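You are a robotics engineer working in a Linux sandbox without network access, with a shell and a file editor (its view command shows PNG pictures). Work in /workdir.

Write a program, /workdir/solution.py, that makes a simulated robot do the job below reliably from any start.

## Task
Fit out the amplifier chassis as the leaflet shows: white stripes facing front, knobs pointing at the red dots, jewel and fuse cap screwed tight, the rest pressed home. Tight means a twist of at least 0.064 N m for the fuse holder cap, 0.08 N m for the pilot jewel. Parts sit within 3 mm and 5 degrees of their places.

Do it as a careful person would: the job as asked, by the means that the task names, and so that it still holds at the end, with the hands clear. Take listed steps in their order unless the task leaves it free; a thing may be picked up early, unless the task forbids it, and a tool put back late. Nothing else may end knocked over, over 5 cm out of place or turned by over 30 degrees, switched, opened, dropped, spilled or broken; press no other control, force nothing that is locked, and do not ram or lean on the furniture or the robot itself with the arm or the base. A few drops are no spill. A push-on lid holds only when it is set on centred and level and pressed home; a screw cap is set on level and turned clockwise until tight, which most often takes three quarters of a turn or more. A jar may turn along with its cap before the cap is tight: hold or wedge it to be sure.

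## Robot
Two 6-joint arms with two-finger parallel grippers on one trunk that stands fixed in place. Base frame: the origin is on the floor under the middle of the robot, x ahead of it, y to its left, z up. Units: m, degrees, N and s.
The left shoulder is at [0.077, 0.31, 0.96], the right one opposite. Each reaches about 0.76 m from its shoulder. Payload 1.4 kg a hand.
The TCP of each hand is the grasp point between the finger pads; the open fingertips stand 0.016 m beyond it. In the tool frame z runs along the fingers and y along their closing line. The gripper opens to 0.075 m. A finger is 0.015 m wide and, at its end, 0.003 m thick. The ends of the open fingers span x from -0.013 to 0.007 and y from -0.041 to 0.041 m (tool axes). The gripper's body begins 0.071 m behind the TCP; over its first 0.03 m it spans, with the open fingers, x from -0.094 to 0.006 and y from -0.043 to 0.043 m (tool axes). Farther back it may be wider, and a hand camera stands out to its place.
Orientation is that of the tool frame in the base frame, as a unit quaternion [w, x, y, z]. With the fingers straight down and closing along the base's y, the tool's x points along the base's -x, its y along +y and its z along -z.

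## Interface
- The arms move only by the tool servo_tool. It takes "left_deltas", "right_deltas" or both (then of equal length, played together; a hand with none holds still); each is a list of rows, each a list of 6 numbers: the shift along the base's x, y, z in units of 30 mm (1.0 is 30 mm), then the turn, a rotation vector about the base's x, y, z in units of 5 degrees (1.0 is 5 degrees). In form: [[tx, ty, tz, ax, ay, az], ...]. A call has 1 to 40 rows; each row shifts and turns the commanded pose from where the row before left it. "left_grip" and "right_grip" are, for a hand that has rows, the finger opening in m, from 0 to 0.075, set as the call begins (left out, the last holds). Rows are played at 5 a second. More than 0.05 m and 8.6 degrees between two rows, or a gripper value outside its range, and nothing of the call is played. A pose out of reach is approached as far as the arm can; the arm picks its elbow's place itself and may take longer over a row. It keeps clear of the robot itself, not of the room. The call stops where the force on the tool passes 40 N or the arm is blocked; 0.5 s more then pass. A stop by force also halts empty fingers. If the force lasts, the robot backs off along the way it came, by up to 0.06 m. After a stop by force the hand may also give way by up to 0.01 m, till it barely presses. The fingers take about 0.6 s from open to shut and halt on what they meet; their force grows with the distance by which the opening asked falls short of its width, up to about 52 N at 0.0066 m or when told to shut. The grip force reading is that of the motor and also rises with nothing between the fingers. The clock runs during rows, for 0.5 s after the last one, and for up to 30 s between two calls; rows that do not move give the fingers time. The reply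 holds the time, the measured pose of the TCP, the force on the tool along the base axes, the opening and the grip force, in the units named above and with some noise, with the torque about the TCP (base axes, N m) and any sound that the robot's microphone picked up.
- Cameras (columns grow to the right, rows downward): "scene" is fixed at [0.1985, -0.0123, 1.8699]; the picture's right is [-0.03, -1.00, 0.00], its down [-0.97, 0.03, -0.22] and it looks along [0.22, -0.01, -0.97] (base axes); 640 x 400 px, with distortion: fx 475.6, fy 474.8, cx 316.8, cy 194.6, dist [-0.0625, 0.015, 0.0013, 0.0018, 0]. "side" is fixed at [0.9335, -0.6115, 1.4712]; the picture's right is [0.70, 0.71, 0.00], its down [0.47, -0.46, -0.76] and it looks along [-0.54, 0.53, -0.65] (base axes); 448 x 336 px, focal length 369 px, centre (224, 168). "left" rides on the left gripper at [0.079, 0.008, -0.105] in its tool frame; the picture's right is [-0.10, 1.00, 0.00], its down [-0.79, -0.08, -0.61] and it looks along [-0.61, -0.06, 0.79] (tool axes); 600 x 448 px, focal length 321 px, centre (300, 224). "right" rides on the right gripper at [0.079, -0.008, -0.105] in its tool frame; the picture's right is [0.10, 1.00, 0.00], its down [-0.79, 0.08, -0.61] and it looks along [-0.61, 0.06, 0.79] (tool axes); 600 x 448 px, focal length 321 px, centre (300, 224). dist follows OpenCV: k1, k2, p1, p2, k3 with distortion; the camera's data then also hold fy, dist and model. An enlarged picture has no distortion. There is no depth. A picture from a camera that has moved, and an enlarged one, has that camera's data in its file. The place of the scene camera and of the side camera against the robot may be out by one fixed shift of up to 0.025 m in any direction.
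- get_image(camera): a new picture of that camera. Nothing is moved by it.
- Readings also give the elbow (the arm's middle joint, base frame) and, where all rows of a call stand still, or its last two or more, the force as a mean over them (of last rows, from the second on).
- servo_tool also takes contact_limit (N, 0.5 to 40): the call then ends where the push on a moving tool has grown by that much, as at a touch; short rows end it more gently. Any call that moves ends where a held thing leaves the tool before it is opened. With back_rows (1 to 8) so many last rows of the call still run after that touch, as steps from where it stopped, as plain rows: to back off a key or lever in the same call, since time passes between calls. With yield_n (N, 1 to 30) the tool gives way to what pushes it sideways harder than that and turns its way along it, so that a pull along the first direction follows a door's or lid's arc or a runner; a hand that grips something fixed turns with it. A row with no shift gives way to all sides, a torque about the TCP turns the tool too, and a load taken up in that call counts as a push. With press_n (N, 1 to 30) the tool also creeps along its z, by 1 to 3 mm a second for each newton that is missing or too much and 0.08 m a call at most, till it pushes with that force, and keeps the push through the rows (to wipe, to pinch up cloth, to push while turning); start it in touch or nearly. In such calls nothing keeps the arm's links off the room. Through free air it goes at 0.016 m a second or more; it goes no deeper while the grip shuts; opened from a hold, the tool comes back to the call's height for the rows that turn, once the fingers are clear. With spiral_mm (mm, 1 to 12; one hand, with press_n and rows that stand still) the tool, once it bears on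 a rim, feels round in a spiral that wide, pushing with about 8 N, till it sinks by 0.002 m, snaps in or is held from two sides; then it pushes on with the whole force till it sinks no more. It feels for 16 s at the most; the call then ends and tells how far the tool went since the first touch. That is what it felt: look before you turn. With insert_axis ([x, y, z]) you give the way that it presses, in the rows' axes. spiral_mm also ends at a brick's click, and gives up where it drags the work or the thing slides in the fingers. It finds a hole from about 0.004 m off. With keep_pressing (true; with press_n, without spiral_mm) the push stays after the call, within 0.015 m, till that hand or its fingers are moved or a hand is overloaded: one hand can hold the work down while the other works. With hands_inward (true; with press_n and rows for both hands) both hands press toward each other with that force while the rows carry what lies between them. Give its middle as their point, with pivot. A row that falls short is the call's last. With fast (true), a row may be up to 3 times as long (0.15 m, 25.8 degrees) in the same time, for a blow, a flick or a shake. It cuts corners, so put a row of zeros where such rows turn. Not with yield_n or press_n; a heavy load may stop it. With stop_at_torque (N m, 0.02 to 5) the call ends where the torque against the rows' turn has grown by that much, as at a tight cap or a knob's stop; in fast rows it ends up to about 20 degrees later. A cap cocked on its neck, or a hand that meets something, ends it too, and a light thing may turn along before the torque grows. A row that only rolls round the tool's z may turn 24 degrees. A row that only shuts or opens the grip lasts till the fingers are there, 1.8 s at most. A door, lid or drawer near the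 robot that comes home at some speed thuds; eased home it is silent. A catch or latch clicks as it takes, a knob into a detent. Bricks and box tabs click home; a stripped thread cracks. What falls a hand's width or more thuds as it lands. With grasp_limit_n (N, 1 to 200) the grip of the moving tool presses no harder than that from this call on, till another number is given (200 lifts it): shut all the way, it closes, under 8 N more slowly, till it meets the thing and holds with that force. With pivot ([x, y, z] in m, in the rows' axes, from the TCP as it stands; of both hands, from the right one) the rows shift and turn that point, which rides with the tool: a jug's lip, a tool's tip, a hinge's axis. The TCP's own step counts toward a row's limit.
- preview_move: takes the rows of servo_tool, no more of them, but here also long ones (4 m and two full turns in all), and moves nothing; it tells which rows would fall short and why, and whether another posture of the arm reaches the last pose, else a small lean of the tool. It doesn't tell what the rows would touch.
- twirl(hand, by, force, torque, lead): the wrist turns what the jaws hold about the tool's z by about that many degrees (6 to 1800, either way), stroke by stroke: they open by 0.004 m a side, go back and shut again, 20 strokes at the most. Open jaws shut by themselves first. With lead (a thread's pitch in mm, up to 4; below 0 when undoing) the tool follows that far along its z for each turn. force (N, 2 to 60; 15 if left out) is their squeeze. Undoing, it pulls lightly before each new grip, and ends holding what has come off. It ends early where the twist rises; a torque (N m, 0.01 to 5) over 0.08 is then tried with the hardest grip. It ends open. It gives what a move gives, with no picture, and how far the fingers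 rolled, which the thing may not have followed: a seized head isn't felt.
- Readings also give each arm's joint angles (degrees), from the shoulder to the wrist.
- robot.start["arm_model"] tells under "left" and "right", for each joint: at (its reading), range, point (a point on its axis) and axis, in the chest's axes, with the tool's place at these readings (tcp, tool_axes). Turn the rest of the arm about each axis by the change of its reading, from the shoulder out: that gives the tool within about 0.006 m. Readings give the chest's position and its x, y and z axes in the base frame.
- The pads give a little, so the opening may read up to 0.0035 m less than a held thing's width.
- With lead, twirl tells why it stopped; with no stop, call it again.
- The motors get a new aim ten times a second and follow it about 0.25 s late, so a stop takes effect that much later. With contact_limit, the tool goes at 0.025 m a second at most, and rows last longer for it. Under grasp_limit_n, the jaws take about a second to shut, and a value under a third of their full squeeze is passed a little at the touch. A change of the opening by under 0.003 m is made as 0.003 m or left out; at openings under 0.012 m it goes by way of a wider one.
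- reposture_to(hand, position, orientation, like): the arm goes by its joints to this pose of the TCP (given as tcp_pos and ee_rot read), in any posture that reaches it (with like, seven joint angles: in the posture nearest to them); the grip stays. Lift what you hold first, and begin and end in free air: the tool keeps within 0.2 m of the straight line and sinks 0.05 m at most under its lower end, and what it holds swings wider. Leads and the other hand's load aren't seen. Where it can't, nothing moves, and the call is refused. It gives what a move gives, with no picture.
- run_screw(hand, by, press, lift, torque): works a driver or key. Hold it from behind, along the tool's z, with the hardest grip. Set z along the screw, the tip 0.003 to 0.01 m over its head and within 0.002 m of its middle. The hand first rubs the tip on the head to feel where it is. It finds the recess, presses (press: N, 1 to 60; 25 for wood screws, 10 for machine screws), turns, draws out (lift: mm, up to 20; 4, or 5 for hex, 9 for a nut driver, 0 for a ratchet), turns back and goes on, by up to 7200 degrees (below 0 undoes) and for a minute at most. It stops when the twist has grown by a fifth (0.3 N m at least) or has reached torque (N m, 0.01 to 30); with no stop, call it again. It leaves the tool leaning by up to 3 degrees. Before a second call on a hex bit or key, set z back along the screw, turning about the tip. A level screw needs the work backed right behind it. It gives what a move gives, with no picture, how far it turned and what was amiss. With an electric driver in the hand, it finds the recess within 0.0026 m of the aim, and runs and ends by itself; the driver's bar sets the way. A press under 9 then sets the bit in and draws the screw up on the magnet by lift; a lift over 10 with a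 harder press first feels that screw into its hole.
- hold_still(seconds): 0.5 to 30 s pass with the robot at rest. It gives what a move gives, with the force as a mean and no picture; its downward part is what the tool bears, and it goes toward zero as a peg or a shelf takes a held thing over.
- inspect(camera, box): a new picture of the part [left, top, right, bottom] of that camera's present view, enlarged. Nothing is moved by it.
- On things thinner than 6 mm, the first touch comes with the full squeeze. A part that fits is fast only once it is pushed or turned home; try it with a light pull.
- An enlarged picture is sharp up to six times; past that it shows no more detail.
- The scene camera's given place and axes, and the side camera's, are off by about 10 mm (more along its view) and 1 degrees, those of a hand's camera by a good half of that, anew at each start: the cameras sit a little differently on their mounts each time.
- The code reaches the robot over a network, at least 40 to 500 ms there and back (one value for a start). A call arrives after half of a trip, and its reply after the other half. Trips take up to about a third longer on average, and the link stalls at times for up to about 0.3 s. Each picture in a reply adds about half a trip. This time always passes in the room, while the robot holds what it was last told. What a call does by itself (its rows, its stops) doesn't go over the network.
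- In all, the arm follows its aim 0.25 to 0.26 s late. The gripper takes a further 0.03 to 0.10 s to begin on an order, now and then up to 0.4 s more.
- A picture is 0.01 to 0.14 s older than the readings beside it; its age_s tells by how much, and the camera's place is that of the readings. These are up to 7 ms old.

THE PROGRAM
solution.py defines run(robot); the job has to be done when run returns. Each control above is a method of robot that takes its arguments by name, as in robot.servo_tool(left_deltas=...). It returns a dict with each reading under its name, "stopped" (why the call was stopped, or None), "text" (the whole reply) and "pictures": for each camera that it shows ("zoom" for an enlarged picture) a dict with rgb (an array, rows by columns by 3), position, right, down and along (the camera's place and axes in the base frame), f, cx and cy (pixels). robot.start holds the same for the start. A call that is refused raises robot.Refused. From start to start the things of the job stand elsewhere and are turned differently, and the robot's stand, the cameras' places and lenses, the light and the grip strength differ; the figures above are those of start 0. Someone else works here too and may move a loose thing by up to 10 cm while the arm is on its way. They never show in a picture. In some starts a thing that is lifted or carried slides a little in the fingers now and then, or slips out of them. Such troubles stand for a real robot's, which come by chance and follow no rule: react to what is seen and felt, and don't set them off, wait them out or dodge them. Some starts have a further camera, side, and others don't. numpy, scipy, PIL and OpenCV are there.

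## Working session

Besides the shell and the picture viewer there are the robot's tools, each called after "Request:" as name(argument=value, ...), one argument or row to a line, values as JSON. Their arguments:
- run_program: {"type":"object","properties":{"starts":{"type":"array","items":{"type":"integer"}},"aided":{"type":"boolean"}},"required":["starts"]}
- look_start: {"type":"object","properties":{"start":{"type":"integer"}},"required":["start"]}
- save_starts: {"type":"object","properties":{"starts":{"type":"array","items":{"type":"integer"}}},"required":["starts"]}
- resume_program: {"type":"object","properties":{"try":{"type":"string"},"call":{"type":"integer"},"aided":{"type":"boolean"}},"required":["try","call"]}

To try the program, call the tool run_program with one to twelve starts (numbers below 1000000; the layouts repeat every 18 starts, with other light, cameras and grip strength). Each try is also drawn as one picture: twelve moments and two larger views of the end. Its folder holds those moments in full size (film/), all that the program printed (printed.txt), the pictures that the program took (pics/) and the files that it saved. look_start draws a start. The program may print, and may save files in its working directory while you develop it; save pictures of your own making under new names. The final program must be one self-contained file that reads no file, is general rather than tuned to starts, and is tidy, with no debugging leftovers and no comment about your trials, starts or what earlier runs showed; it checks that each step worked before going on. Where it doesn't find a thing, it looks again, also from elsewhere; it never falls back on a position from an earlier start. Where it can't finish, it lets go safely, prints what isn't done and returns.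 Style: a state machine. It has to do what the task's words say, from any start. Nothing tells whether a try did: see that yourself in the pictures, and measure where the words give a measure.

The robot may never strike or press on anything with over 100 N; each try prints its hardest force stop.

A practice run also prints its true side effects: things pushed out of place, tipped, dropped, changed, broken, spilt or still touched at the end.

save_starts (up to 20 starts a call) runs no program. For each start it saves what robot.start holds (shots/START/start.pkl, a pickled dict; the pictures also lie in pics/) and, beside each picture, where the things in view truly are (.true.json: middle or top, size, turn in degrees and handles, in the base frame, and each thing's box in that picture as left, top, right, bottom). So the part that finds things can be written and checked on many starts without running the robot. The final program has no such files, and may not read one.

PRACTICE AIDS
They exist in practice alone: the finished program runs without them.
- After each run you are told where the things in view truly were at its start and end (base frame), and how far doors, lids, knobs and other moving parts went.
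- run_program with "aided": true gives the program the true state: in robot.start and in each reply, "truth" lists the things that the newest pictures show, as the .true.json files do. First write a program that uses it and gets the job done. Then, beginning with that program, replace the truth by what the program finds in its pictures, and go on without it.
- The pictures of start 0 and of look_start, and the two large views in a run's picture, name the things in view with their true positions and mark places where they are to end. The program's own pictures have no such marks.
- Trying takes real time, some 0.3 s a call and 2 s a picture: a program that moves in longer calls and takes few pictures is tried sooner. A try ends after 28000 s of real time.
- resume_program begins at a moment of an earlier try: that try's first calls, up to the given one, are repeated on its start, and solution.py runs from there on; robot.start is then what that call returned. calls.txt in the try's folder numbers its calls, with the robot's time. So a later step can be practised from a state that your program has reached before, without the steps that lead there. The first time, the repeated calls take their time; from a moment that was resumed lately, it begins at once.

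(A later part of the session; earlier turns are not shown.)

```bash
cd /workdir && cat src/10_kin.py && cat src/50_robot.py
```

```text
# ---------------------------------------------------------------------------------------------
# Kinematics of one arm, from the point where its first axis is level with the shoulder
# ---------------------------------------------------------------------------------------------

SHOULDER, UPPER_ARM, WRIST, PALM, TCP_OFFSET = 0.02, 0.264, 0.074, 0.1663, 0.044
FOREARM, FOREARM_CRANK = np.hypot(0.245, 0.06), np.arctan2(0.06, 0.245)
# Joints: swivel, shoulder, elbow (0 = stretched), wrist pitch, wrist yaw, roll.
JOINT_LOW = np.array([-110, -40, 0, -88, -88, -118]) * DEG
JOINT_HIGH = np.array([110, 118, 161, 88, 88, 118]) * DEG
STIFFNESS = np.array([80, 80, 80, 10, 10, 10])
MOST_GIVE = np.array([10, 11, 10, 11, 11, 11]) * DEG


def link_frames(q):
    """Frames of the six links and of the tool for joint angles q."""
    swivel = turn(2, q[..., 0])
    upper = swivel @ shift(x=SHOULDER) @ turn(1, q[..., 1])
    fore = upper @ shift(z=UPPER_ARM) @ turn(1, q[..., 2])
    pitch = fore @ shift(z=FOREARM) @ turn(1, q[..., 3] + FOREARM_CRANK)
    yaw = pitch @ shift(z=WRIST) @ turn(0, -q[..., 4])
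    roll = yaw @ turn(2, q[..., 5])
    return swivel, upper, fore, pitch, yaw, roll, roll @ shift(TCP_OFFSET, 0, PALM)


def forward(q):
    return link_frames(q)[-1]


def inverse(tool):
    """Joint angles (elbow up) for tool poses; the elbow angle is below 0 where they are too far."""
    x, z = tool[..., :3, 0], tool[..., :3, 2]
    centre = tool[..., :3, 3] - PALM * z - TCP_OFFSET * x
    swivel = np.arctan2(centre[..., 1], centre[..., 0])
    out = np.stack([np.cos(swivel), np.sin(swivel), 0 * swivel], -1)
    dip = np.arctan2(-z[..., 2], (z * out).sum(-1))
    yaw = np.arcsin(np.clip(out[..., 0] * z[..., 1] - out[..., 1] * z[..., 0], -1, 1))
    reach = np.hypot(centre[..., 0], centre[..., 1]) - WRIST * np.cos(dip) - SHOULDER
    height = centre[..., 2] + WRIST * np.sin(dip)
    cosine = (reach ** 2 + height ** 2 - UPPER_ARM ** 2 - FOREARM ** 2) / (2 * UPPER_ARM * FOREARM)
    elbow = np.where(cosine > 1, 1 - cosine, np.arccos(np.clip(cosine, -1, 1)))
    shoulder = np.arctan2(reach, height) - np.arctan2(FOREARM * np.sin(elbow), UPPER_ARM + FOREARM * np.cos(elbow))
    pitch = wrap(dip + np.pi / 2 - shoulder - elbow - FOREARM_CRANK)
    level = -out * np.sin(dip)[..., None] - UP * np.cos(dip)[..., None]
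    roll = np.arctan2((np.cross(level, x) * z).sum(-1), (level * x).sum(-1))
    return np.stack([swivel, shoulder, elbow, pitch, yaw, roll], -1)


def jacobian(q):
    """The tool's shift and turn (rows) for a turn of each joint (columns)."""
    *links, tool = link_frames(q)
    axes = [links[0][..., :3, 2], *[link[..., :3, 1] for link in links[1:4]], -links[4][..., :3, 0], links[5][..., :3, 2]]
    return np.stack([np.concatenate([np.cross(axis, (tool - link)[..., :3, 3]), axis], -1)
                     for axis, link in zip(axes, links)], -1)


def joint_room(q):
    """The least angle between the joints and their limits; a nearly stretched elbow counts as one."""
    room = np.minimum(q - JOINT_LOW, JOINT_HIGH - q)
    room[..., 2] = np.minimum((q[..., 2] - 8 * DEG) / 2, room[..., 2])
    room[..., 4] -= 8 * DEG
    return room.min(-1)


def gravity_torques(q):
    """Rough torque of the links' weight on each joint, in N m."""
    links = link_frames(q)
    weights = [(1, 13.0, (0, 0, 0.13)), (2, 10.0, (0, 0, 0.125)), (3, 4.4, (0, 0, 0.037)),
               (4, 4.0, (0, 0, 0.02)), (5, 6.4, (0.004, 0, 0.07))]
    axes = [links[0][..., :3, 2], *[link[..., :3, 1] for link in links[1:4]], -links[4][..., :3, 0], links[5][..., :3, 2]]
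    torques = np.zeros(q.shape)
    for link, weight, centre in weights:
        at = carry(links[link], centre)
        for joint in range(1, link + 1):
            lever = at - links[joint][..., :3, 3]
            torques[..., joint] += weight * (lever[..., 0] * axes[joint][..., 1] - lever[..., 1] * axes[joint][..., 0])
    return torques


class ArmModel:
    """How the true arm differs from its readings, fitted to sightings of the chassis.

    The 30 numbers: the arm's base, the joints' zeros, the camera's mount, the joints' give under
    the arm's weight and their play under it.
    """
    MEAN = np.r_[np.zeros(18), np.array([0, .07, 0, .3, .25, 0, 0, 0, 0, .04, .07, .14]) * DEG]
    SPREAD = np.r_[.04, .04, .03, np.array([1.2, 1.2, 2.5, 1.2, 1, 1, 1.5, 2, 2]) * DEG, .003, .003, .005,
                   np.array([.5, .5, .5, .001, .03, .05, .15, .2, .001, .001, .001, .001, .03, .04, .05]) * DEG]
    BACKLASH = np.array([.095, 0, 0, 0, .03, .02]) * DEG

    def __init__(self, base, mount):
        self.nominal_base, self.nominal_mount = base, mount
        self.values = self.MEAN.copy()
        self.sightings = []

    @property
    def base(self):
        return self.nominal_base @ nudge(self.values[:6])

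    @property
    def mount(self):
        return self.nominal_mount @ nudge(self.values[12:18])

    def joint_error(self, torques):
        return self.values[6:12] + self.values[18:24] * torques + self.values[24:] * np.tanh(torques / .05)

    def tool(self, q, lag=0.0):
        """True tool pose at the motor angles q, the links lagging by `lag` within their backlash."""
        return self.base @ forward(q - lag + self.joint_error(gravity_torques(q)))

    def motor_angles(self, tool, exact=True):
        q = inverse(invert(self.base) @ tool)
        rough = q - self.values[6:12]
        return q - self.joint_error(gravity_torques(rough)) if exact else rough

    def reframe(self, motion):
        """Takes the model over into another frame."""
        self.nominal_base = motion @ self.nominal_base
        self.sightings = [(q, torques, seen @ invert(motion), weight) for q, torques, seen, weight in self.sightings]

    def learn(self, q, lag, camera, covariance):
        """Takes in a true pose of the hand camera, with its covariance in the camera's own axes."""
        noise = np.diag(np.r_[[.3 * MM] * 3, [.05 * DEG] * 3] ** 2)
        weight = np.linalg.cholesky(np.linalg.inv(covariance + noise)).T
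        self.sightings.append((q - lag, gravity_torques(q), invert(camera), weight))
        angles, torques, seen, weights = map(np.array, zip(*self.sightings[:16], *self.sightings[16:][-50:]))

        def misfit(scaled):
            self.values = self.MEAN + scaled * self.SPREAD
            off = seen @ self.base @ forward(angles + self.joint_error(torques)) @ self.mount
            six = np.c_[off[:, :3, 3], (off[:, [2, 0, 1], [1, 2, 0]] - off[:, [1, 2, 0], [2, 0, 1]]) / 2]
            errors = (weights @ six[..., None]).ravel()
            return np.r_[errors / (1 + (errors / 3) ** 2) ** .25, scaled]

        misfit(least_squares(misfit, (self.values - self.MEAN) / self.SPREAD, max_nfev=12, ftol=1e-3).x)


# ---------------------------------------------------------------------------------------------
# The robot: cameras and arms in the frame of the chassis
# ---------------------------------------------------------------------------------------------

ROUGH_BASE = shift(-.585, 0, -.797)


class Camera:
    """Takes enlarged pictures of places."""

    def __init__(self, robot, name):
        picture = robot.start["pictures"][name]
        self.robot, self.name = robot, name
        self.whole, self.distortion = View.of(picture), picture.get("dist", (0, 0))[:2]
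        self.whites = []

    @property
    def white(self):
        """The colour of the top plate in this camera's pictures."""
        return np.median(self.whites, 0)

    def balance(self, view):
        pixels = view.project(np.stack(np.meshgrid(np.linspace(-.09, .02, 12), np.linspace(-.16, .16, 30), 0), -1))
        u, v = pixels[view.shows(pixels)].astype(int).T
        if len(u) > 100 and len(self.whites) < 9:
            self.whites.append(np.percentile(view.rgb[v, u], 55, axis=0))

    def place(self, read=None):
        """The camera's true pose, given the one that came with its latest picture."""
        raise NotImplementedError

    def outline(self):
        """The camera's whole view from where it is now, without a new picture."""
        return self.whole.at(self.place())

    def raw_pixels(self, points):
        view = self.outline()
        flat = np.clip((view.project(points) - view.centre) / view.focal, -1.5, 1.5)
        square = (flat ** 2).sum(-1, keepdims=True)
        return view.centre + view.focal * flat * (1 + self.distortion[0] * square + self.distortion[1] * square ** 2)

    def take(self, middle, zoom):
        half = self.whole.size / zoom / 2
        middle = np.clip(middle, half, self.whole.size - half)
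        box = [round(float(edge), 2) for edge in (*(middle - half), *(middle + half))]
        view = View.of(self.robot.inspect(camera=self.name, box=box)["pictures"]["zoom"])
        return view.at(self.place(view.pose))

    def shoot(self, points, most=6.0):
        """One picture of these points, as large as it can be."""
        pixels = np.clip(self.raw_pixels(points), 0, self.whole.size)
        low, high = pixels.min(0), pixels.max(0)
        return self.take((low + high) / 2, np.clip((self.whole.size / (high - low + 6)).min(), 1.05, most))

    def map(self, height, low, high, resolution):
        """A top view of a level rectangle, pieced together from as many pictures as it takes."""
        view = self.outline()
        grid = np.stack(np.meshgrid(*np.linspace(low, high, 40).T, height), -1).reshape(-1, 3)
        zoom = np.clip(resolution * np.median(view.depth(grid)) / view.focal, 1.05, 6)
        pixels = self.raw_pixels(grid)
        pixels, step = pixels[view.shows(pixels)], .9 * view.size / zoom
        tiles = []
        if len(pixels):
            count = np.ceil((np.ptp(pixels, axis=0) + 1) / step)
            corner = (pixels.min(0) + pixels.max(0) - count * step) / 2
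            tiles = [self.take(corner + (cell + .5) * step, zoom) for cell in np.unique((pixels - corner) // step, axis=0)]
        return stitch(top_view(tiles[0].eye if tiles else view.eye, height, low, high, resolution), tiles)


class FixedCamera(Camera):
    """A camera in the room."""

    def __init__(self, robot, name):
        super().__init__(robot, name)
        self.pose = ROUGH_BASE @ self.whole.pose

    def place(self, read=None):
        return self.pose

    def register(self, lettering):
        """Finds the camera's true pose by the lettering; tells whether that worked."""
        ahead = carry(self.pose @ invert(self.whole.pose), (.58, 0, 0))[:2]
        view = self.map(0, ahead - (.2, .42), ahead + (.2, .42), 1200)
        found = lettering.locate(view, .26, np.arange(-15, 16, 3) * DEG, [1], (.03, .03))
        if found:
            self.pose = found[0] @ invert(view.pose) @ self.pose
            view = self.map(0, (-.1, -.17), (.05, .17), 2400)
            found = lettering.refine(view, (.05, .05), False)
        if found:
            self.pose = found[0] @ invert(view.pose) @ self.pose
            self.balance(view.at(found[0]))
        return bool(found)

    def robot_base(self):
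        """The robot's level base frame, as far as this camera's given place tells it."""
        level = turn(2, heading(self.pose @ invert(self.whole.pose)))
        return shift(*self.pose[:3, 3] - carry(level, self.whole.eye)) @ level


class HandCamera(Camera):
    def __init__(self, robot, arm):
        super().__init__(robot, arm.side)
        self.arm = arm

    def place(self, read=None):
        if read is not None:
            self.arm.track(read @ invert(self.arm.model.nominal_mount))
        return self.arm.tool @ self.arm.model.mount


class Arm:
    """One arm with its gripper and its camera, moved and read in true poses."""
    ROW = np.array([.03] * 3 + [5 * DEG] * 3)

    def __init__(self, robot, side):
        self.robot, self.side = robot, side
        self.origin = shift(.06, .3 * SIDES[side], .96)
        self.rest = np.array([80 * SIDES[side], -5, 75, 60, 0, 0]) * DEG
        self.camera = HandCamera(robot, self)
        self.q, self.lag, self.snaps = None, np.zeros(6), 0
        self.read(robot.start)
        self.aim, self.opening = self.reading, self.width
        self.model = ArmModel(ROUGH_BASE @ self.origin, invert(self.aim) @ self.camera.whole.pose)

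    def read(self, reply):
        w, *axis = reply[self.side + "_ee_rot"]
        angle = 2 * np.arctan2(np.linalg.norm(axis), w)
        self.reply, self.width = reply, reply[self.side + "_grip_width"]
        self.snaps += any("heard" in line and "snap" in line for line in reply["text"].splitlines())
        self.track(frame(rotation(unit(np.array(axis)) * angle), reply[self.side + "_tcp_pos"]))

    def track(self, reading):
        q = inverse(invert(self.origin) @ reading)
        if self.q is not None:
            self.lag = np.clip(self.lag + q - self.q, -ArmModel.BACKLASH, ArmModel.BACKLASH)
        self.q, self.reading = q, reading

    @property
    def tool(self):
        return self.model.tool(self.q, self.lag)

    @property
    def aimed(self):
        return inverse(invert(self.origin) @ self.aim)

    @property
    def parked(self):
        return np.abs(self.q - self.rest).max() < 5 * DEG

    @property
    def beam(self):
        return BEAM.moved(self.model.base @ invert(self.origin))

    def play(self, steps, grip=None, **options):
        """Plays steps of the aim, given in the robot's axes; the robot takes shifts in tenths of a millimetre."""
        steps = np.array(steps)
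        steps[:, :3] = np.diff(steps[:, :3].cumsum(0).round(4), axis=0, prepend=0)
        if grip is not None:
            self.opening = options[self.side + "_grip"] = float(np.clip(grip, 0, .075))
        for first in range(0, len(steps), 40):
            rows = steps[first:first + 40]
            self.read(self.robot.servo_tool(**{self.side + "_deltas": (rows / self.ROW).tolist()}, **options))
            for row in rows:
                self.aim = advance(self.aim, row)
            short = [line for line in self.reply["text"].splitlines() if "out of reach" in line]
            reason = self.reply["stopped"] or "".join(short)  # a row that falls short ends the call too
            if reason:
                self.regain()
                raise Stopped(reason)

    def regain(self):
        """Sets the aim to where the arm is; a stop, or many rows, leave it at an unknown place nearby."""
        self.aim, reply = self.reading, self.reply
        try:
            self.read(self.robot.reposture_to(hand=self.side, position=reply[self.side + "_tcp_pos"],
                                              orientation=reply[self.side + "_ee_rot"], like=reply[self.side + "_joint angles"]))
        except self.robot.Refused as refusal:  #DEV
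            trace("refused", refusal)  #DEV
        except self.robot.Refused:
            pass

    def steps_through(self, angles, stretch=1):
        """Steps of the aim through these motor angles."""
        aims = [self.aim, *(self.origin @ forward(np.asarray(angles)))]
        steps = []
        for before, after in zip(aims, aims[1:]):
            step = gap(before, after)
            count = int(max(length(step[:3]) / .048, length(step[3:]) / (8.4 * DEG)) / stretch) + 1
            steps += [step / count] * count
        return steps

    def follow(self, waypoints, **options):
        """Moves through motor angles along straight lines between them, easing in and out."""
        angles = np.array([self.q, *waypoints])
        fine = np.concatenate([np.linspace(a, b, 12, endpoint=False) for a, b in zip(angles, angles[1:])] + [angles[-1:]])
        tools = forward(fine)
        lengths = [max(length(step[:3]) / .044, length(step[3:]) / (7.8 * DEG), 1e-6) for step in map(gap, tools, tools[1:])]
        along = np.r_[0, np.cumsum(lengths)]
        speeds = np.ones(int(along[-1]) + 2)
        speeds[[0, -1]] = .5
        stations = np.cumsum(speeds) / speeds.sum() * along[-1]
        self.play(self.steps_through(np.stack([np.interp(stations, along, joint) for joint in fine.T], -1)), **options)

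    def glide(self, tool, speed=.06, slack=0.0):
        """Moves along a straight line to a true pose."""
        start = self.tool
        whole = gap(start, tool)
        count = int(max(length(whole[:3]), .25 * length(whole[3:])) / (.2 * speed)) + 1
        tools = advance(start, np.linspace(0, whole, count + 1)[1:])
        self.play(self.steps_through(self.model.motor_angles(tools) + slack))

    def approach(self, tool, way, distances):
        """Closes in on a true pose along `way`; tells by how much the joints trail their aim in doing so."""
        slack = np.zeros(6)
        for index, distance in enumerate(distances):
            station = shift(*-way * distance) @ tool
            aim = self.model.motor_angles(station) + slack
            self.play(self.steps_through([(self.aimed + aim) / 2, aim]))
            trace(f"    approach {distance / MM:.0f} off", (gap(station, self.tool) / np.repeat([MM, DEG], 3)).round(1))  #DEV
            if index and length(gap(self.tool, station)[:3]) > 8 * MM:
                raise Trouble("something is in the hand's way")
            slack += (self.aimed - self.q + self.lag - slack) * (.7 if index else 1)
        return slack

    def settle(self, tool, tolerance=MM, tries=2):
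        """Shifts the aim till the tool rests at a true pose; tells how far it is still off; its height counts less."""
        def miss():
            return length(gap(self.tool, tool)[:3] * (1, 1, .5))

        for _ in range(tries):
            if miss() > tolerance:
                change = self.model.motor_angles(tool) - self.model.motor_angles(self.tool)
                self.play(self.steps_through([self.aimed + .8 * change]))
        return miss()

    def give(self, q, force, point):
        """How far the aim has to lie beyond the motor angles q for the hand to press with forces at a point."""
        axes, lever = self.model.base[:3, :3], point - self.model.tool(q)[:3, 3]
        return np.concatenate([force @ axes, np.cross(lever, force) @ axes], -1) @ jacobian(q) / STIFFNESS

    def shove(self, q, force, point):
        """Presses down briefly, leaning the push only as far as the soft joints need to bear it."""
        lean = np.stack(np.meshgrid(*[np.linspace(-.5, .5, 21)] * 2), -1).reshape(-1, 2)
        give = self.give(q, force * np.c_[lean, -np.ones(len(lean))], point)
        strain = np.maximum((np.abs(give) / MOST_GIVE).max(1), 1) - np.minimum(joint_room(q + give), 0) / (10 * DEG)
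        best = np.argmin(strain + 4 * (lean ** 2).sum(1))
        trace(f"  shove {force} lean {lean[best]} give {(give[best] / DEG).round(1)} room {joint_room(q + give[best]) / DEG:.0f}")  #DEV
        self.play(self.steps_through(q + np.outer((.2, .4, .4, 1, 1, .4, .03), give[best]), 3), fast=True)

    def grip(self, opening, force=200):
        self.play([np.zeros(6)] * (1 if opening else 2), opening, grasp_limit_n=force)

    def balls(self, q, load=None, opening=None):
        """Balls that fill the fingers, the rest of the hand, what it holds and the arm at these motor angles."""
        hand = np.vstack([finger_balls(self.width if opening is None else opening), BODY, np.zeros((0, 4)) if load is None else load])
        return np.concatenate([carry_balls(self.model.tool(q), hand), arm_balls(self.model.base, q)], -2)

    def solids(self, margin=.035):
        """The room that the other arm has to leave this one."""
        balls = [] if self.parked else self.balls(self.q)
        return [Solid.cylinder(shift(*centre), radius + margin, -radius - margin, radius + margin)
                for *centre, radius in balls if radius != 19 * MM and (radius > .01 or radius < 2 * MM)]

    def route(self, goal, solids, load=None, opening=None, preferred=()):
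        """Waypoints to motor angles that keep off the solids, the more so the farther from both ends; or None."""
        ends, solids = self.balls(np.array([self.q, goal]), load, opening), [*solids, self.beam]
        tight = clearance(ends, solids)

        def clear(*vias, margin=.018):
            q = [np.linspace(a, b, 2 + int(np.abs(b - a).max() / (1.5 * DEG))) for a, b in zip(vias, vias[1:])]
            balls = self.balls(np.concatenate(q), load, opening)
            away = length(balls[:, None, 0, :3] - ends[:, 0, :3])
            return (clearance(balls, solids, .03) >= np.minimum((tight + .15 * away).min(1) - 1.5 * MM, margin)).all()

        def travel(vias):
            return np.abs(np.diff([self.q, *vias, goal], axis=0) * (1, 1, 1, .7, .7, .4)).sum()

        if joint_room(goal) < -2 * DEG:
            return None
        for vias in preferred:
            if joint_room(vias).min() > DEG and clear(self.q, *vias, goal, margin=.028):
                return [*vias, goal]
        rises = np.outer((0, 4, 8, 13, 19, 26, 35), (0, -1, 0, .6, 0, 0))
        swerves = np.random.default_rng(0).normal((0, -15, 10, 5, 0, 0), (8, 10, 15, 15, 12, 8), (40, 6))
        for detours in (rises[:1], rises, np.vstack([rises, swerves])):
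            firsts, lasts = ([via for via in np.clip(end + detours * DEG, JOINT_LOW + DEG, JOINT_HIGH - DEG) if clear(end, via)]
                             for end in (self.q, goal))
            pairs = sorted(((first, last) for first in firsts for last in lasts), key=travel)
            for first, last in pairs[:50] + pairs[50::8]:
                if clear(first, last):
                    return [first, last, goal]
        return None

    def move(self, goal, solids, load=None, opening=None, preferred=()):
        route = self.route(goal, solids, load, opening, preferred)
        if not route:
            raise Trouble("no clear way for the arm")
        self.follow(route, grip=opening)

    def outlooks(self, target, distances, solids, aside=(12 * DEG, 24 * DEG), count=8000):
        """Motor angles at which the camera has the target beside the fingers, and where the camera is then."""
        low, high = (-np.pi, 0, -np.pi, aside[0], distances[0]), (np.pi, 70 * DEG, np.pi, aside[1], distances[1])
        yaw, pitch, roll, tilt, distance = np.random.default_rng(0).uniform(low, high, (count, 5)).T
        axes = turn(2, yaw) @ turn(1, np.pi - pitch) @ turn(2, roll)
        cameras = axes @ self.model.mount @ turn(0, tilt)
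        eyes = target - cameras[:, :3, 2] * distance[:, None]
        q = self.model.motor_angles(shift(*(eyes - cameras[:, :3, 3]).T) @ axes)
        able = (joint_room(q) > 8 * DEG) & (np.abs(q[:, 4]) < 62 * DEG) & (np.abs(q[:, 5]) < 95 * DEG)
        able[able] = clearance(self.balls(q[able]), [*solids, self.beam], .04) > .03
        return q[able], eyes[able]

    def sight(self, view, found):
        """Corrects the arm's model by a pose of its camera that the lettering has given."""
        if found:
            self.model.learn(self.q, self.lag, *found[:2])
            self.camera.balance(view.at(found[0]))
```

```bash
cd /workdir && cat src/58_hold.py src/60_plan.py
```

```text
# ---------------------------------------------------------------------------------------------
# Handling a part
# ---------------------------------------------------------------------------------------------

STANDOFF = .05
LIFT = .035
HOVER = .021
SCREW_GRIP, SCREW_TORQUE = 30, .11
# A search for a hole: a spiral, wider along the arm, where its joints stick more, and the offsets for each attempt.
SPIRAL = MM * np.pad(np.linspace((2, 1), (5.5, 4.5), 30) * np.sin(np.arange(30)[:, None] * np.pi / 3 + (np.pi / 2, 0)), [(2, 2), (0, 0)])
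OFFSETS = .45 * MM * np.sqrt(np.arange(18))[:, None] * np.sin(np.arange(18)[:, None] * 2.4 + (np.pi / 2, 0))
OFFSETS = OFFSETS.reshape(3, 6, 2).swapaxes(0, 1)


@dataclass
class Hold:
    """An arm and the pose of its tool in the frame of a part, which is that wide between the fingers."""
    arm: Arm
    part: Part
    tool: np.ndarray
    width: float
    slack: np.ndarray = 0.0

    @property
    def pose(self):
        """Where the part is while the arm holds it so."""
        return self.arm.tool @ invert(self.tool)

    @property
    def load(self):
        return carry_balls(invert(self.tool), self.part.kind.balls)

    @property
    def slant(self):
        """The angle between the fingers and the part's axis."""
        return np.arccos(np.clip(-self.tool[2, 2], -1, 1))

    @property
    def loaded(self):
        """Whether the fingers are shut on anything."""
        return self.arm.opening == 0 and self.arm.width > min(self.width / 3, 4 * MM)

    @property
    def gripping(self):
        """Whether they are shut on something of the right width."""
        return self.loaded and -4 * MM < self.arm.width - self.width < 3 * MM

    def centre(self):
        """Takes the part to lie midway between the fingers."""
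        inner = invert(self.tool)
        axis, middle = inner[:3, 2], carry(inner, (POINTER_MIDDLE * (self.part.kind is KNOB), 0, 0))
        self.tool = invert(advance(inner, np.r_[0, -middle[1], 0, np.cross(axis, unit(axis * (1, 0, 1)))]))

    def angles(self, poses):
        """The motor angles that hold the part at these poses."""
        return self.arm.model.motor_angles(poses @ self.tool)

    def opening(self, pose, solids):
        """The opening that leaves the fingers as much room from the part at a pose as from what is round it."""
        margins = np.array([12, 10, 8, 6, 4.5, 3]) * MM
        room = clearance(carry_balls(pose @ self.tool, finger_balls(self.width + margins)), solids)
        return min(self.width + margins[np.argmax(np.minimum(room, margins / 2))], .075)

    def close_in(self, pose, force=200):
        """Brings the open fingers round the part at a pose and shuts them."""
        tool = pose @ self.tool
        self.part.failures.append(tool)
        if self.part.kind is FUSE and not upright(pose):
            tool = shift(z=-2.5 * MM) @ tool  # so thin a part is taken with the fingertips on the ground
        self.arm.approach(tool, tool[:3, 2], (.036, .023, .011, 0))
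        if self.arm.settle(tool) < 4 * MM:
            self.arm.grip(0, force)
        trace(f"  grip {self.arm.width / MM:.1f} of {self.width / MM:.1f} off", (gap(tool, self.arm.tool) / np.repeat([MM, DEG], 3)).round(1))  #DEV
        if not self.gripping:
            raise Trouble("the fingers missed the part")
        self.part.failures.pop()

    def lift(self, height):
        """Raises the hand; tells whether the part came along."""
        start = self.arm.tool
        self.arm.glide(shift(z=height) @ start)
        return self.arm.tool[2, 3] > start[2, 3] + 8 * MM and self.loaded

    def carry_to(self, pose, solids):
        """Takes the part to a pose, if possible along a low arch, from which it would not fall far."""
        arm, goal, along = self.arm, self.angles(pose), np.linspace(0, 1, 13)[:, None]
        poses = arm.model.tool(arm.q + along * (goal - arm.q)) @ invert(self.tool)
        middles = self.part.kind.middle(poses)
        straighten = middles[0] + along * (middles[-1] - middles[0]) - middles
        bulges = [np.sqrt(4 * along * (1 - along)) * (x, 0, z) for z in np.arange(.015, .14, .02) for x in (0, -.05, .05, -.1)]
        arm.move(goal, solids, self.load, preferred=[self.angles(shift(*(straighten + bulge).T) @ poses)[1:-1] for bulge in bulges])

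    def let_go(self, solids):
        if self.arm.opening == 0:
            self.width = max(self.width, self.arm.width + MM)
        self.arm.grip(max(self.opening(self.pose, solids), self.arm.opening))
        self.arm.glide(self.arm.tool @ shift(z=-STANDOFF), .09)

    def bear(self, poses, forces, **options):
        """Leads the part through poses while it bears with these forces on whatever it meets."""
        rows = zip(self.angles(poses), np.broadcast_to(forces, (len(poses), 3)), poses[:, :3, 3])
        aims = [q + self.slack + self.arm.give(q, force, point) for q, force, point in rows]
        self.arm.play(self.arm.steps_through(aims), **options)

    def axes(self, pose):
        """Level directions at a pose: away from the arm's base, and across that."""
        out = unit((pose - self.arm.model.base)[:3, 3] * (1, 1, 0))
        return out, np.cross(UP, out)

    def feel(self, rim, offsets):
        """Rubs the part lightly on the rim of a hole, in a spiral round each offset in turn, till it drops."""
        self.slack = self.arm.approach(rim @ self.tool, -UP, (.013, .007, .0035))
        for offset in offsets:
            places = (offset + SPIRAL) @ np.array(self.axes(rim))
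            self.bear(shift(*places.T) @ rim, np.outer(np.minimum(np.arange(len(places)) * .75, 1.5), -UP))
            off = gap(rim, self.pose)
            trace("    rubbed", (offset / MM).round(1), (off[:3] / MM).round(1))  #DEV
            if off[2] < -2.5 * MM or length(off[:2]) > 4 * MM:
                break

    def sink(self, seat):
        """Wriggles the part down toward its seat, bearing harder where it sticks."""
        across = self.axes(seat)[1]
        for force in (1.5, 4, 8):
            last = np.inf
            while MM < (height := self.pose[2, 3] - seat[2, 3]) < last - .5 * MM:
                last, step = height, np.clip(height / 6, MM, 3 * MM)
                places = (self.pose[:3, 3] + seat[:3, 3] + UP * height) / 2 - np.outer([1, 2, 3], UP * step)
                self.bear(frame(seat[:3, :3], places), np.outer([.4, -.4, 0], across) - UP * force)
                trace(f"    sink {force} N", (self.pose[:3, 3] - seat[:3, 3] * (1, 1, 0)).round(4) / MM)  #DEV
            if np.isfinite(last):
                self.bear(np.array([self.pose] * 2), 0)  # the arm bends under the push, and reads too low till that ends
                trace("    eased", (self.pose[:3, 3] - seat[:3, 3] * (1, 1, 0)).round(4) / MM)  #DEV

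    def swing(self, pose, start, end, force=0.0, **options):
        """Turns the hand about the axis of the part at a pose, from one angle to another, bearing down on it."""
        turns = np.linspace(start, end, int(abs(end - start) / (8 * DEG)) + 2)[1:]
        self.bear(pose @ turn(2, turns), -UP * force, **options)

    def twist(self, angle):
        """Turns the part in its socket by just that angle."""
        pose, start, end = self.part.pose, 0, angle
        for _ in range(3):
            if abs(end - start) > .6 * DEG:
                self.swing(pose, start, end, 1)
                start, end = end, end + wrap(heading(pose) + angle - heading(self.pose))
                trace(f"    twist left {(end - start) / DEG:.1f}")  #DEV
        self.part.pose = pose @ turn(2, angle)

    def resists(self, pose, stroke):
        """Turns the part on till its twist rises; tells whether it did so at once."""
        try:
            self.swing(pose, 0, stroke, 2, stop_at_torque=SCREW_TORQUE)
        except Stopped as stop:
            trace(f"    stopped at {wrap(heading(self.pose) - heading(pose)) / DEG:.0f}", stop)  #DEV
            return "torque" in str(stop) and abs(wrap(heading(self.pose) - heading(pose))) < 25 * DEG
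        return False

    def press(self, forces=(16, 21, 26, 31, 36, 41)):
        """Pushes the part down, harder each time; tells whether it snapped in."""
        q, foot, snaps = self.arm.q, self.pose[:3, 3], self.arm.snaps
        for force in forces:
            try:
                self.arm.shove(q, force, foot)
            except Stopped as stop:  #DEV
                trace("    stopped", stop)  #DEV
                break  #DEV
            except Stopped:
                break
            trace(f"    pressed z {self.pose[2, 3] / MM:.1f}")  #DEV
            if self.arm.snaps > snaps:
                break
        return self.arm.snaps > snaps

    def stays_put(self):
        """Whether the part stands a light pull; it is set back down in any case."""
        pose, self.slack = self.pose, 0.0
        self.bear(np.array([pose] * 3), UP * 4)
        rise = self.pose[2, 3] - pose[2, 3]
        self.bear(np.array([pose] * 3), -UP * 2)
        trace(f"    pull rise {rise / MM:.1f}")  #DEV
        return rise < 3 * MM and self.gripping


# ---------------------------------------------------------------------------------------------
# Choosing how to take a part. Costs are rough risks: about 1 for a tight spot, 2 for a put-down.
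# ---------------------------------------------------------------------------------------------

PUT_DOWN = 2.0
RISKY = 3.8  # from here on it may be better to drag a part elsewhere before it is taken up


def spun(pose, step):
    """The pose, turned about its own z in steps all the way round."""
    return pose[..., None, :, :] @ turn(2, np.arange(0, 360, step) * DEG)


def rate(arm, tools, widths, solids, rise=0.0):
    """The cost of bringing the tool to each pose, with its fingers round these widths, and of then raising it."""
    shape, widths = tools.shape[:-2], np.broadcast_to(widths, tools.shape[:-2]).ravel()
    tools = tools.reshape(-1, 4, 4)
    able, room = np.flatnonzero(tools[:, 2, 2] < -.15), np.full(len(tools), np.pi)
    for before, after in [(shift(z=rise), np.eye(4)), (np.eye(4), shift(z=-STANDOFF)), (np.eye(4), np.eye(4))]:
        q = arm.model.motor_angles(before @ tools[able] @ after, exact=False)
        room[able] = np.minimum(room[able], joint_room(q))
        able, q = able[room[able] > 3 * DEG], q[room[able] > 3 * DEG]
    body = np.concatenate([carry_balls(tools[able], BODY), arm_balls(arm.model.base, q)[:, -2:]], 1)
    backed = carry_balls(tools[able] @ shift(z=-STANDOFF), BODY)
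    body = np.minimum(clearance(body, [*solids, arm.beam]), clearance(backed, [arm.beam]))
    able, body = able[body > 3 * MM], body[body > 3 * MM]
    narrow, wide = (clearance(carry_balls(tools[able], finger_balls(widths[able] + margin)), solids, 6 * MM)
                    for margin in (3 * MM, 10 * MM))
    costs = np.full(len(tools), np.inf)
    costs[able] = np.where(narrow > -.5 * MM, (4 * DEG / room[able]) ** 2 + np.exp(1 - body / (4 * MM))
                           + 1.2 * np.exp(-np.abs(narrow) / (1.5 * MM)) + np.clip(.2 - wide / (6 * MM), 0, .8), np.inf)
    return costs.reshape(shape)


@dataclass
class Grasps:
    """Ways to hold a part: poses of the tool in the part's frame, the widths between the fingers and their costs."""
    tools: np.ndarray
    widths: np.ndarray
    costs: np.ndarray

    @classmethod
    def of(cls, kind):
        rows, depths = [], [(15 * MM, 0), (10 * MM, .1), (6 * MM, .4), (3 * MM, 1.2)]
        holds = [(shift(z=height), width, 0) for height, width in kind.holds]
        if kind is KNOB:
            holds += [(shift(POINTER_MIDDLE, 0, z * MM) @ turn(2, 90 * DEG), POINTER_LENGTH, .8) for z in (9, 12, 15)]
            holds += [(place @ turn(2, np.pi), *rest) for place, *rest in holds]
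        for depth, cost in depths + [(1.5 * MM, 1.5), (0, 1.8)] * (kind is FUSE):
            for roll in turn(2, [0, np.pi]):
                reach = roll @ shift(z=depth - FINGERTIP)
                for slant in np.r_[0:70:7, 70:171 if kind is KNOB else 131:10] * DEG:
                    rows += [(place @ turn(1, np.pi - slant) @ reach, width, cost + more) for place, width, more in holds]
                if kind in (PREAMP, SHIELD):
                    by_its_ends = frame([[0, 0, 1], [1, 0, 0], [0, 1, 0]], (0, 0, kind.length / 2))
                    rows.append((by_its_ends @ reach, kind.length, cost + .4))
        tools, widths, costs = map(np.array, zip(*rows))
        fits = clearance(carry_balls(tools, finger_balls(widths + MM)), kind.bulk) > -.2 * MM
        fits &= clearance(carry_balls(tools, BODY), kind.bulk) > 4 * MM
        return cls(tools[fits], widths[fits], costs[fits])

    def rate(self, arm, poses, solids, rise=0.0):
        """The cost of each grasp (columns) on a part at each pose (rows)."""
        tools = poses[:, None] @ self.tools
        return rate(arm, tools, self.widths, solids, rise) + self.costs + 4 * tools[..., 2, 1] ** 2

    def failure_costs(self, poses, failures):
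        """What it costs that a grasp is much like the tool poses that have failed."""
        offs = [invert(failed) @ poses[:, None] @ self.tools for failed in failures]
        return sum(3 * np.exp(-(length(off[..., :3, 3]) / .015) ** 2 - 6 * (2 - np.abs(off[..., 1, 1]) - off[..., 2, 2]))
                   for off in offs)

    def slant_costs(self, scale):
        """What it costs that the fingers don't point along the part, as they should to push it."""
        slants = np.arccos(np.clip(-self.tools[:, 2, 2], -1, 1))
        return np.where(slants < 88 * DEG, (slants / scale) ** 2, np.inf)


@dataclass
class Plan:
    """How a part is to be held, where it is to go, whether that is in its socket, and what taking it up costs."""
    hold: Hold
    target: np.ndarray
    direct: bool = False
    cost: float = 0.0


def put_downs(kind, solids):
    """Poses in front of the chassis in which a part can be put down, and which of them are alike."""
    spots = shift(*np.array([(x, y, TABLE) for x in (-.21, -.175) for y in np.arange(-.15, .16, .05)]).T)
    tilts = KNOB_STANCES[:2] if kind is KNOB else turn(1, [90 * DEG])
    poses = (spun(spots, 30)[:, :, None] @ tilts @ shift(z=-kind.length / 2)).reshape(-1, 4, 4)
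    poses, groups = lowered(kind, poses, []), np.arange(len(poses))
    if kind in (*SMALL, SHIELD):
        standing = spun(spots, 20).reshape(-1, 4, 4)
        alike = np.arange(len(standing)) // (1 if kind is KNOB else 18)
        poses, groups = np.concatenate([poses, standing]), np.r_[groups, len(groups) + alike]
    free = clearance(carry_balls(poses, kind.balls), [solid for solid in solids if solid is not TABLE_TOP]) > .015
    return poses[free], groups[free]


def rate_seats(arm, grasps, socket, solids, step=10):
    """The poses in which a part can go into the socket, and their cost with each grasp."""
    seats = spun(socket.pose(socket.free), step)
    costs = grasps.rate(arm, seats, solids, socket.rim - socket.free + .02) + grasps.slant_costs(75 * DEG)
    return seats, costs + np.abs(heading(seats))[:, None] * (1.5 if socket.kind is KNOB else 0)


def rate_picks(arm, grasps, part, bench):
    """The turns of a resting part about its axis that make no difference, and the cost of each grasp at them."""
    spins = np.eye(4)[None]
    if part.kind is not KNOB:
        spins = spun(turn(2, np.arctan2(-part.pose[2, 1], -part.pose[2, 0])), 10)
    poses = part.pose @ spins
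    costs = grasps.rate(arm, poses, bench.solids(part), LIFT) + grasps.failure_costs(poses, part.failures)
    rows, columns = np.nonzero(np.isfinite(costs))
    fingers = carry_balls(poses[rows] @ grasps.tools[columns], finger_balls(grasps.widths[columns] + 10 * MM))
    neighbours = [solid for other in bench.loose() if other is not part for solid in other.solids]
    costs[rows, columns] += np.exp(-np.maximum(clearance(fingers, neighbours), 0) / (4 * MM))
    return spins, costs


def plan_carry(arms, grasps, parts, socket, bench):
    """The best plan for one of the parts, if there is any.

    Where no one grasp is good at both ends, it leads to a put-down from which the rest is easier.
    """
    solids = bench.solids()
    picks = [[rate_picks(arm, grasps, part, bench) for arm in arms] for part in parts]
    starts = np.array([[costs for _, costs in row] for row in picks])
    seats = [rate_seats(arm, grasps, socket, solids) for arm in arms]
    targets, table = seats[0][0], np.array([costs for _, costs in seats])
    goals = len(targets)
    if (starts.min(2) + table.min(1)).min() > PUT_DOWN + 1:
        stations, groups = put_downs(socket.kind, solids)
        costs = np.array([grasps.rate(arm, stations, solids, LIFT) for arm in arms])
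        targets, direct = np.concatenate([targets, stations]), table
        for _ in range(2):
            onward = np.full(groups.max(initial=0) + 1, np.inf)
            np.minimum.at(onward, groups, (costs + table.min(1)[:, None]).min((0, 2)))
            table = np.concatenate([direct, costs + onward[groups, None] + PUT_DOWN], 1)
    totals = starts + table.min(1)[:, None]
    if not np.isfinite(totals.min()):
        return None
    which, side, spin, grasp = np.unravel_index(np.argmin(totals), totals.shape)
    target, cost, spin = np.argmin(table[side, :, grasp]), starts[which, side, spin, grasp], picks[which][side][0][spin]
    trace("plan", socket.kind.name, (socket.kind.middle(parts[which].pose) / MM).round(), arms[side].side, "slant", round(np.degrees(np.arccos(-grasps.tools[grasp, 2, 2]))), "tool", (grasps.tools[grasp, :3, 3] / MM).round(), f"roll {(parts[which].pose @ spin @ grasps.tools[grasp])[2, 1]:.2f} start {starts[which, side, :, grasp].min():.2f} total {totals.min():.2f}", "direct" if target < goals else f"via {(socket.kind.middle(targets[target]) / MM).round()} {targets[target, :3, 2].round(1)}")  #DEV
    hold = Hold(arms[side], parts[which], spin @ grasps.tools[grasp], grasps.widths[grasp])
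    return Plan(hold, targets[target] @ invert(spin), target < goals, cost)


def plan_release(hold, socket, solids):
    """The best pose in the socket for a part as it is held, if any; without a socket, the best put-down."""
    spin = np.eye(4) if hold.part.kind is KNOB else turn(2, np.arctan2(hold.tool[1, 2], hold.tool[0, 2]))
    grasp = Grasps((invert(spin) @ hold.tool)[None], np.array([hold.width]), np.zeros(1))
    if socket:
        poses, costs = rate_seats(hold.arm, grasp, socket, solids, 2)
        costs += 3 * np.abs(heading(poses @ invert(hold.pose @ spin)))[:, None]
    else:
        poses = put_downs(hold.part.kind, solids)[0]
        costs = grasp.rate(hold.arm, poses, solids, LIFT)
    return poses[np.argmin(costs)] @ invert(spin) if np.isfinite(costs).any() else None


def plan_stroke(arms, grasps, part, angle, bench):
    """How to hold a part in its socket to press it and turn it by an angle, and how much of that one stroke does."""
    step, options = 5, []
    poses, solids = spun(part.pose, step), bench.solids(part)
    for arm in arms:
        costs = grasps.rate(arm, poses, solids) + grasps.slant_costs(50 * DEG)
        worst = costs + grasps.failure_costs(poses, part.failures)
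        if part.kind is KNOB:
            worst[1:] = np.inf
        for count in range(1 + min(int(np.ceil(abs(angle) / DEG / step)), 36)):
            worst = np.maximum(worst, np.roll(costs, -int(np.sign(angle)) * count, 0))
            spin, grasp = np.unravel_index(np.argmin(worst), worst.shape)
            done = min(count * step * DEG, abs(angle))
            if np.isfinite(worst.min()) and (done or not angle):
                hold = Hold(arm, part, turn(2, spin * step * DEG) @ grasps.tools[grasp], grasps.widths[grasp])
                strokes = min(abs(angle), 2 * np.pi) / done if done else 0
                options.append((worst.min() + 1.2 * strokes, hold, np.sign(angle) * done))
    if not options:
        raise Trouble("no way to take hold of it in its socket")
    return min(options, key=lambda option: option[0])[1:]


def plan_drag(arms, grasps, part, bench):
    """The cost of pulling a lying part along its axis to a better place and of taking it there.

    With that come the arm, the pose of its shut fingers behind the part, and the shift they make; or None.
    """
    if upright(part.pose):
        return None
    kind, solids, options = part.kind, bench.solids(part), []
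    low, high = (-np.pi, 0, -np.pi / 2, 6 * MM, -.6, -.2), (np.pi, 62 * DEG, np.pi / 2, 26 * MM, .6, .6)
    yaw, lean, roll, behind, aside, above = np.random.default_rng(0).uniform(low, high, (30000, 6)).T
    ends = turn(2, yaw) @ turn(1, np.pi - lean) @ turn(2, roll) @ shift(z=-FINGERTIP)
    ends = shift(-behind - kind.length / 2, aside * kind.radius, above * kind.radius) @ ends
    for axis in unit(part.pose[:3, 2] * (1, 1, 0)) * np.array([[1], [-1]]):
        across = np.cross(UP, axis)
        tools = frame(np.c_[axis, across, UP], kind.middle(part.pose)) @ ends
        costs = np.array([rate(arm, tools, 0, bench.solids()) for arm in arms]) + 2 * (aside ** 2 + np.maximum(above, 0) ** 2) + lean / 2
        tools, costs = tools[np.isfinite(costs).any(0)], costs[:, np.isfinite(costs).any(0)]
        gaps = np.arange(0, .031, .003)
        touch = clearance(carry_balls(shift(*np.outer(gaps, axis).T)[:, None] @ tools, finger_balls(0)), part.solids) < 0
        gaps, costs = gaps[touch.argmax(0)], np.where(touch.any(0), costs, np.inf)
        guidance = np.array([np.r_[.02 * axis + across * side * MM, 0, 0, yaw * DEG] for side in (0, -3, 3) for yaw in (0, -4, 4)])
        middle, balls = shift(z=kind.length / 2), kind.balls * (1, 1, 1, .8)
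        pose = part.pose
        for _ in range(7):
            poses = advance(pose @ middle, guidance) @ invert(middle)
            room = clearance(carry_balls(poses, balls), solids, 0)
            pose = poses[np.argmax(room)]
            way = kind.middle(pose) - kind.middle(part.pose)
            pulls = way + np.outer(gaps, axis)
            costs = np.maximum(costs, [rate(arm, shift(*pulls.T) @ tools, 0, solids) for arm in arms])
            if room.max() < -2 * MM or kind.middle(pose)[0] < -.22 or not np.isfinite(costs).any():
                break
            side, best = np.unravel_index(np.argmin(costs), costs.shape)
            afterwards = max(min(grasps.rate(arm, spun(likely, 10), solids, LIFT).min() for arm in arms)
                             for likely in poses[room == room.max()])
            afterwards = min(afterwards, 10 + 30 * kind.middle(pose)[0])
            options.append((costs.min() + afterwards + 3 * length(way), arms[side], tools[best], pulls[best]))
    trace("drag", *[f"{option[0]:.1f}@{(option[3] / MM).round()}" for option in options])  #DEV
    return min(options, key=lambda option: option[0], default=None)
```

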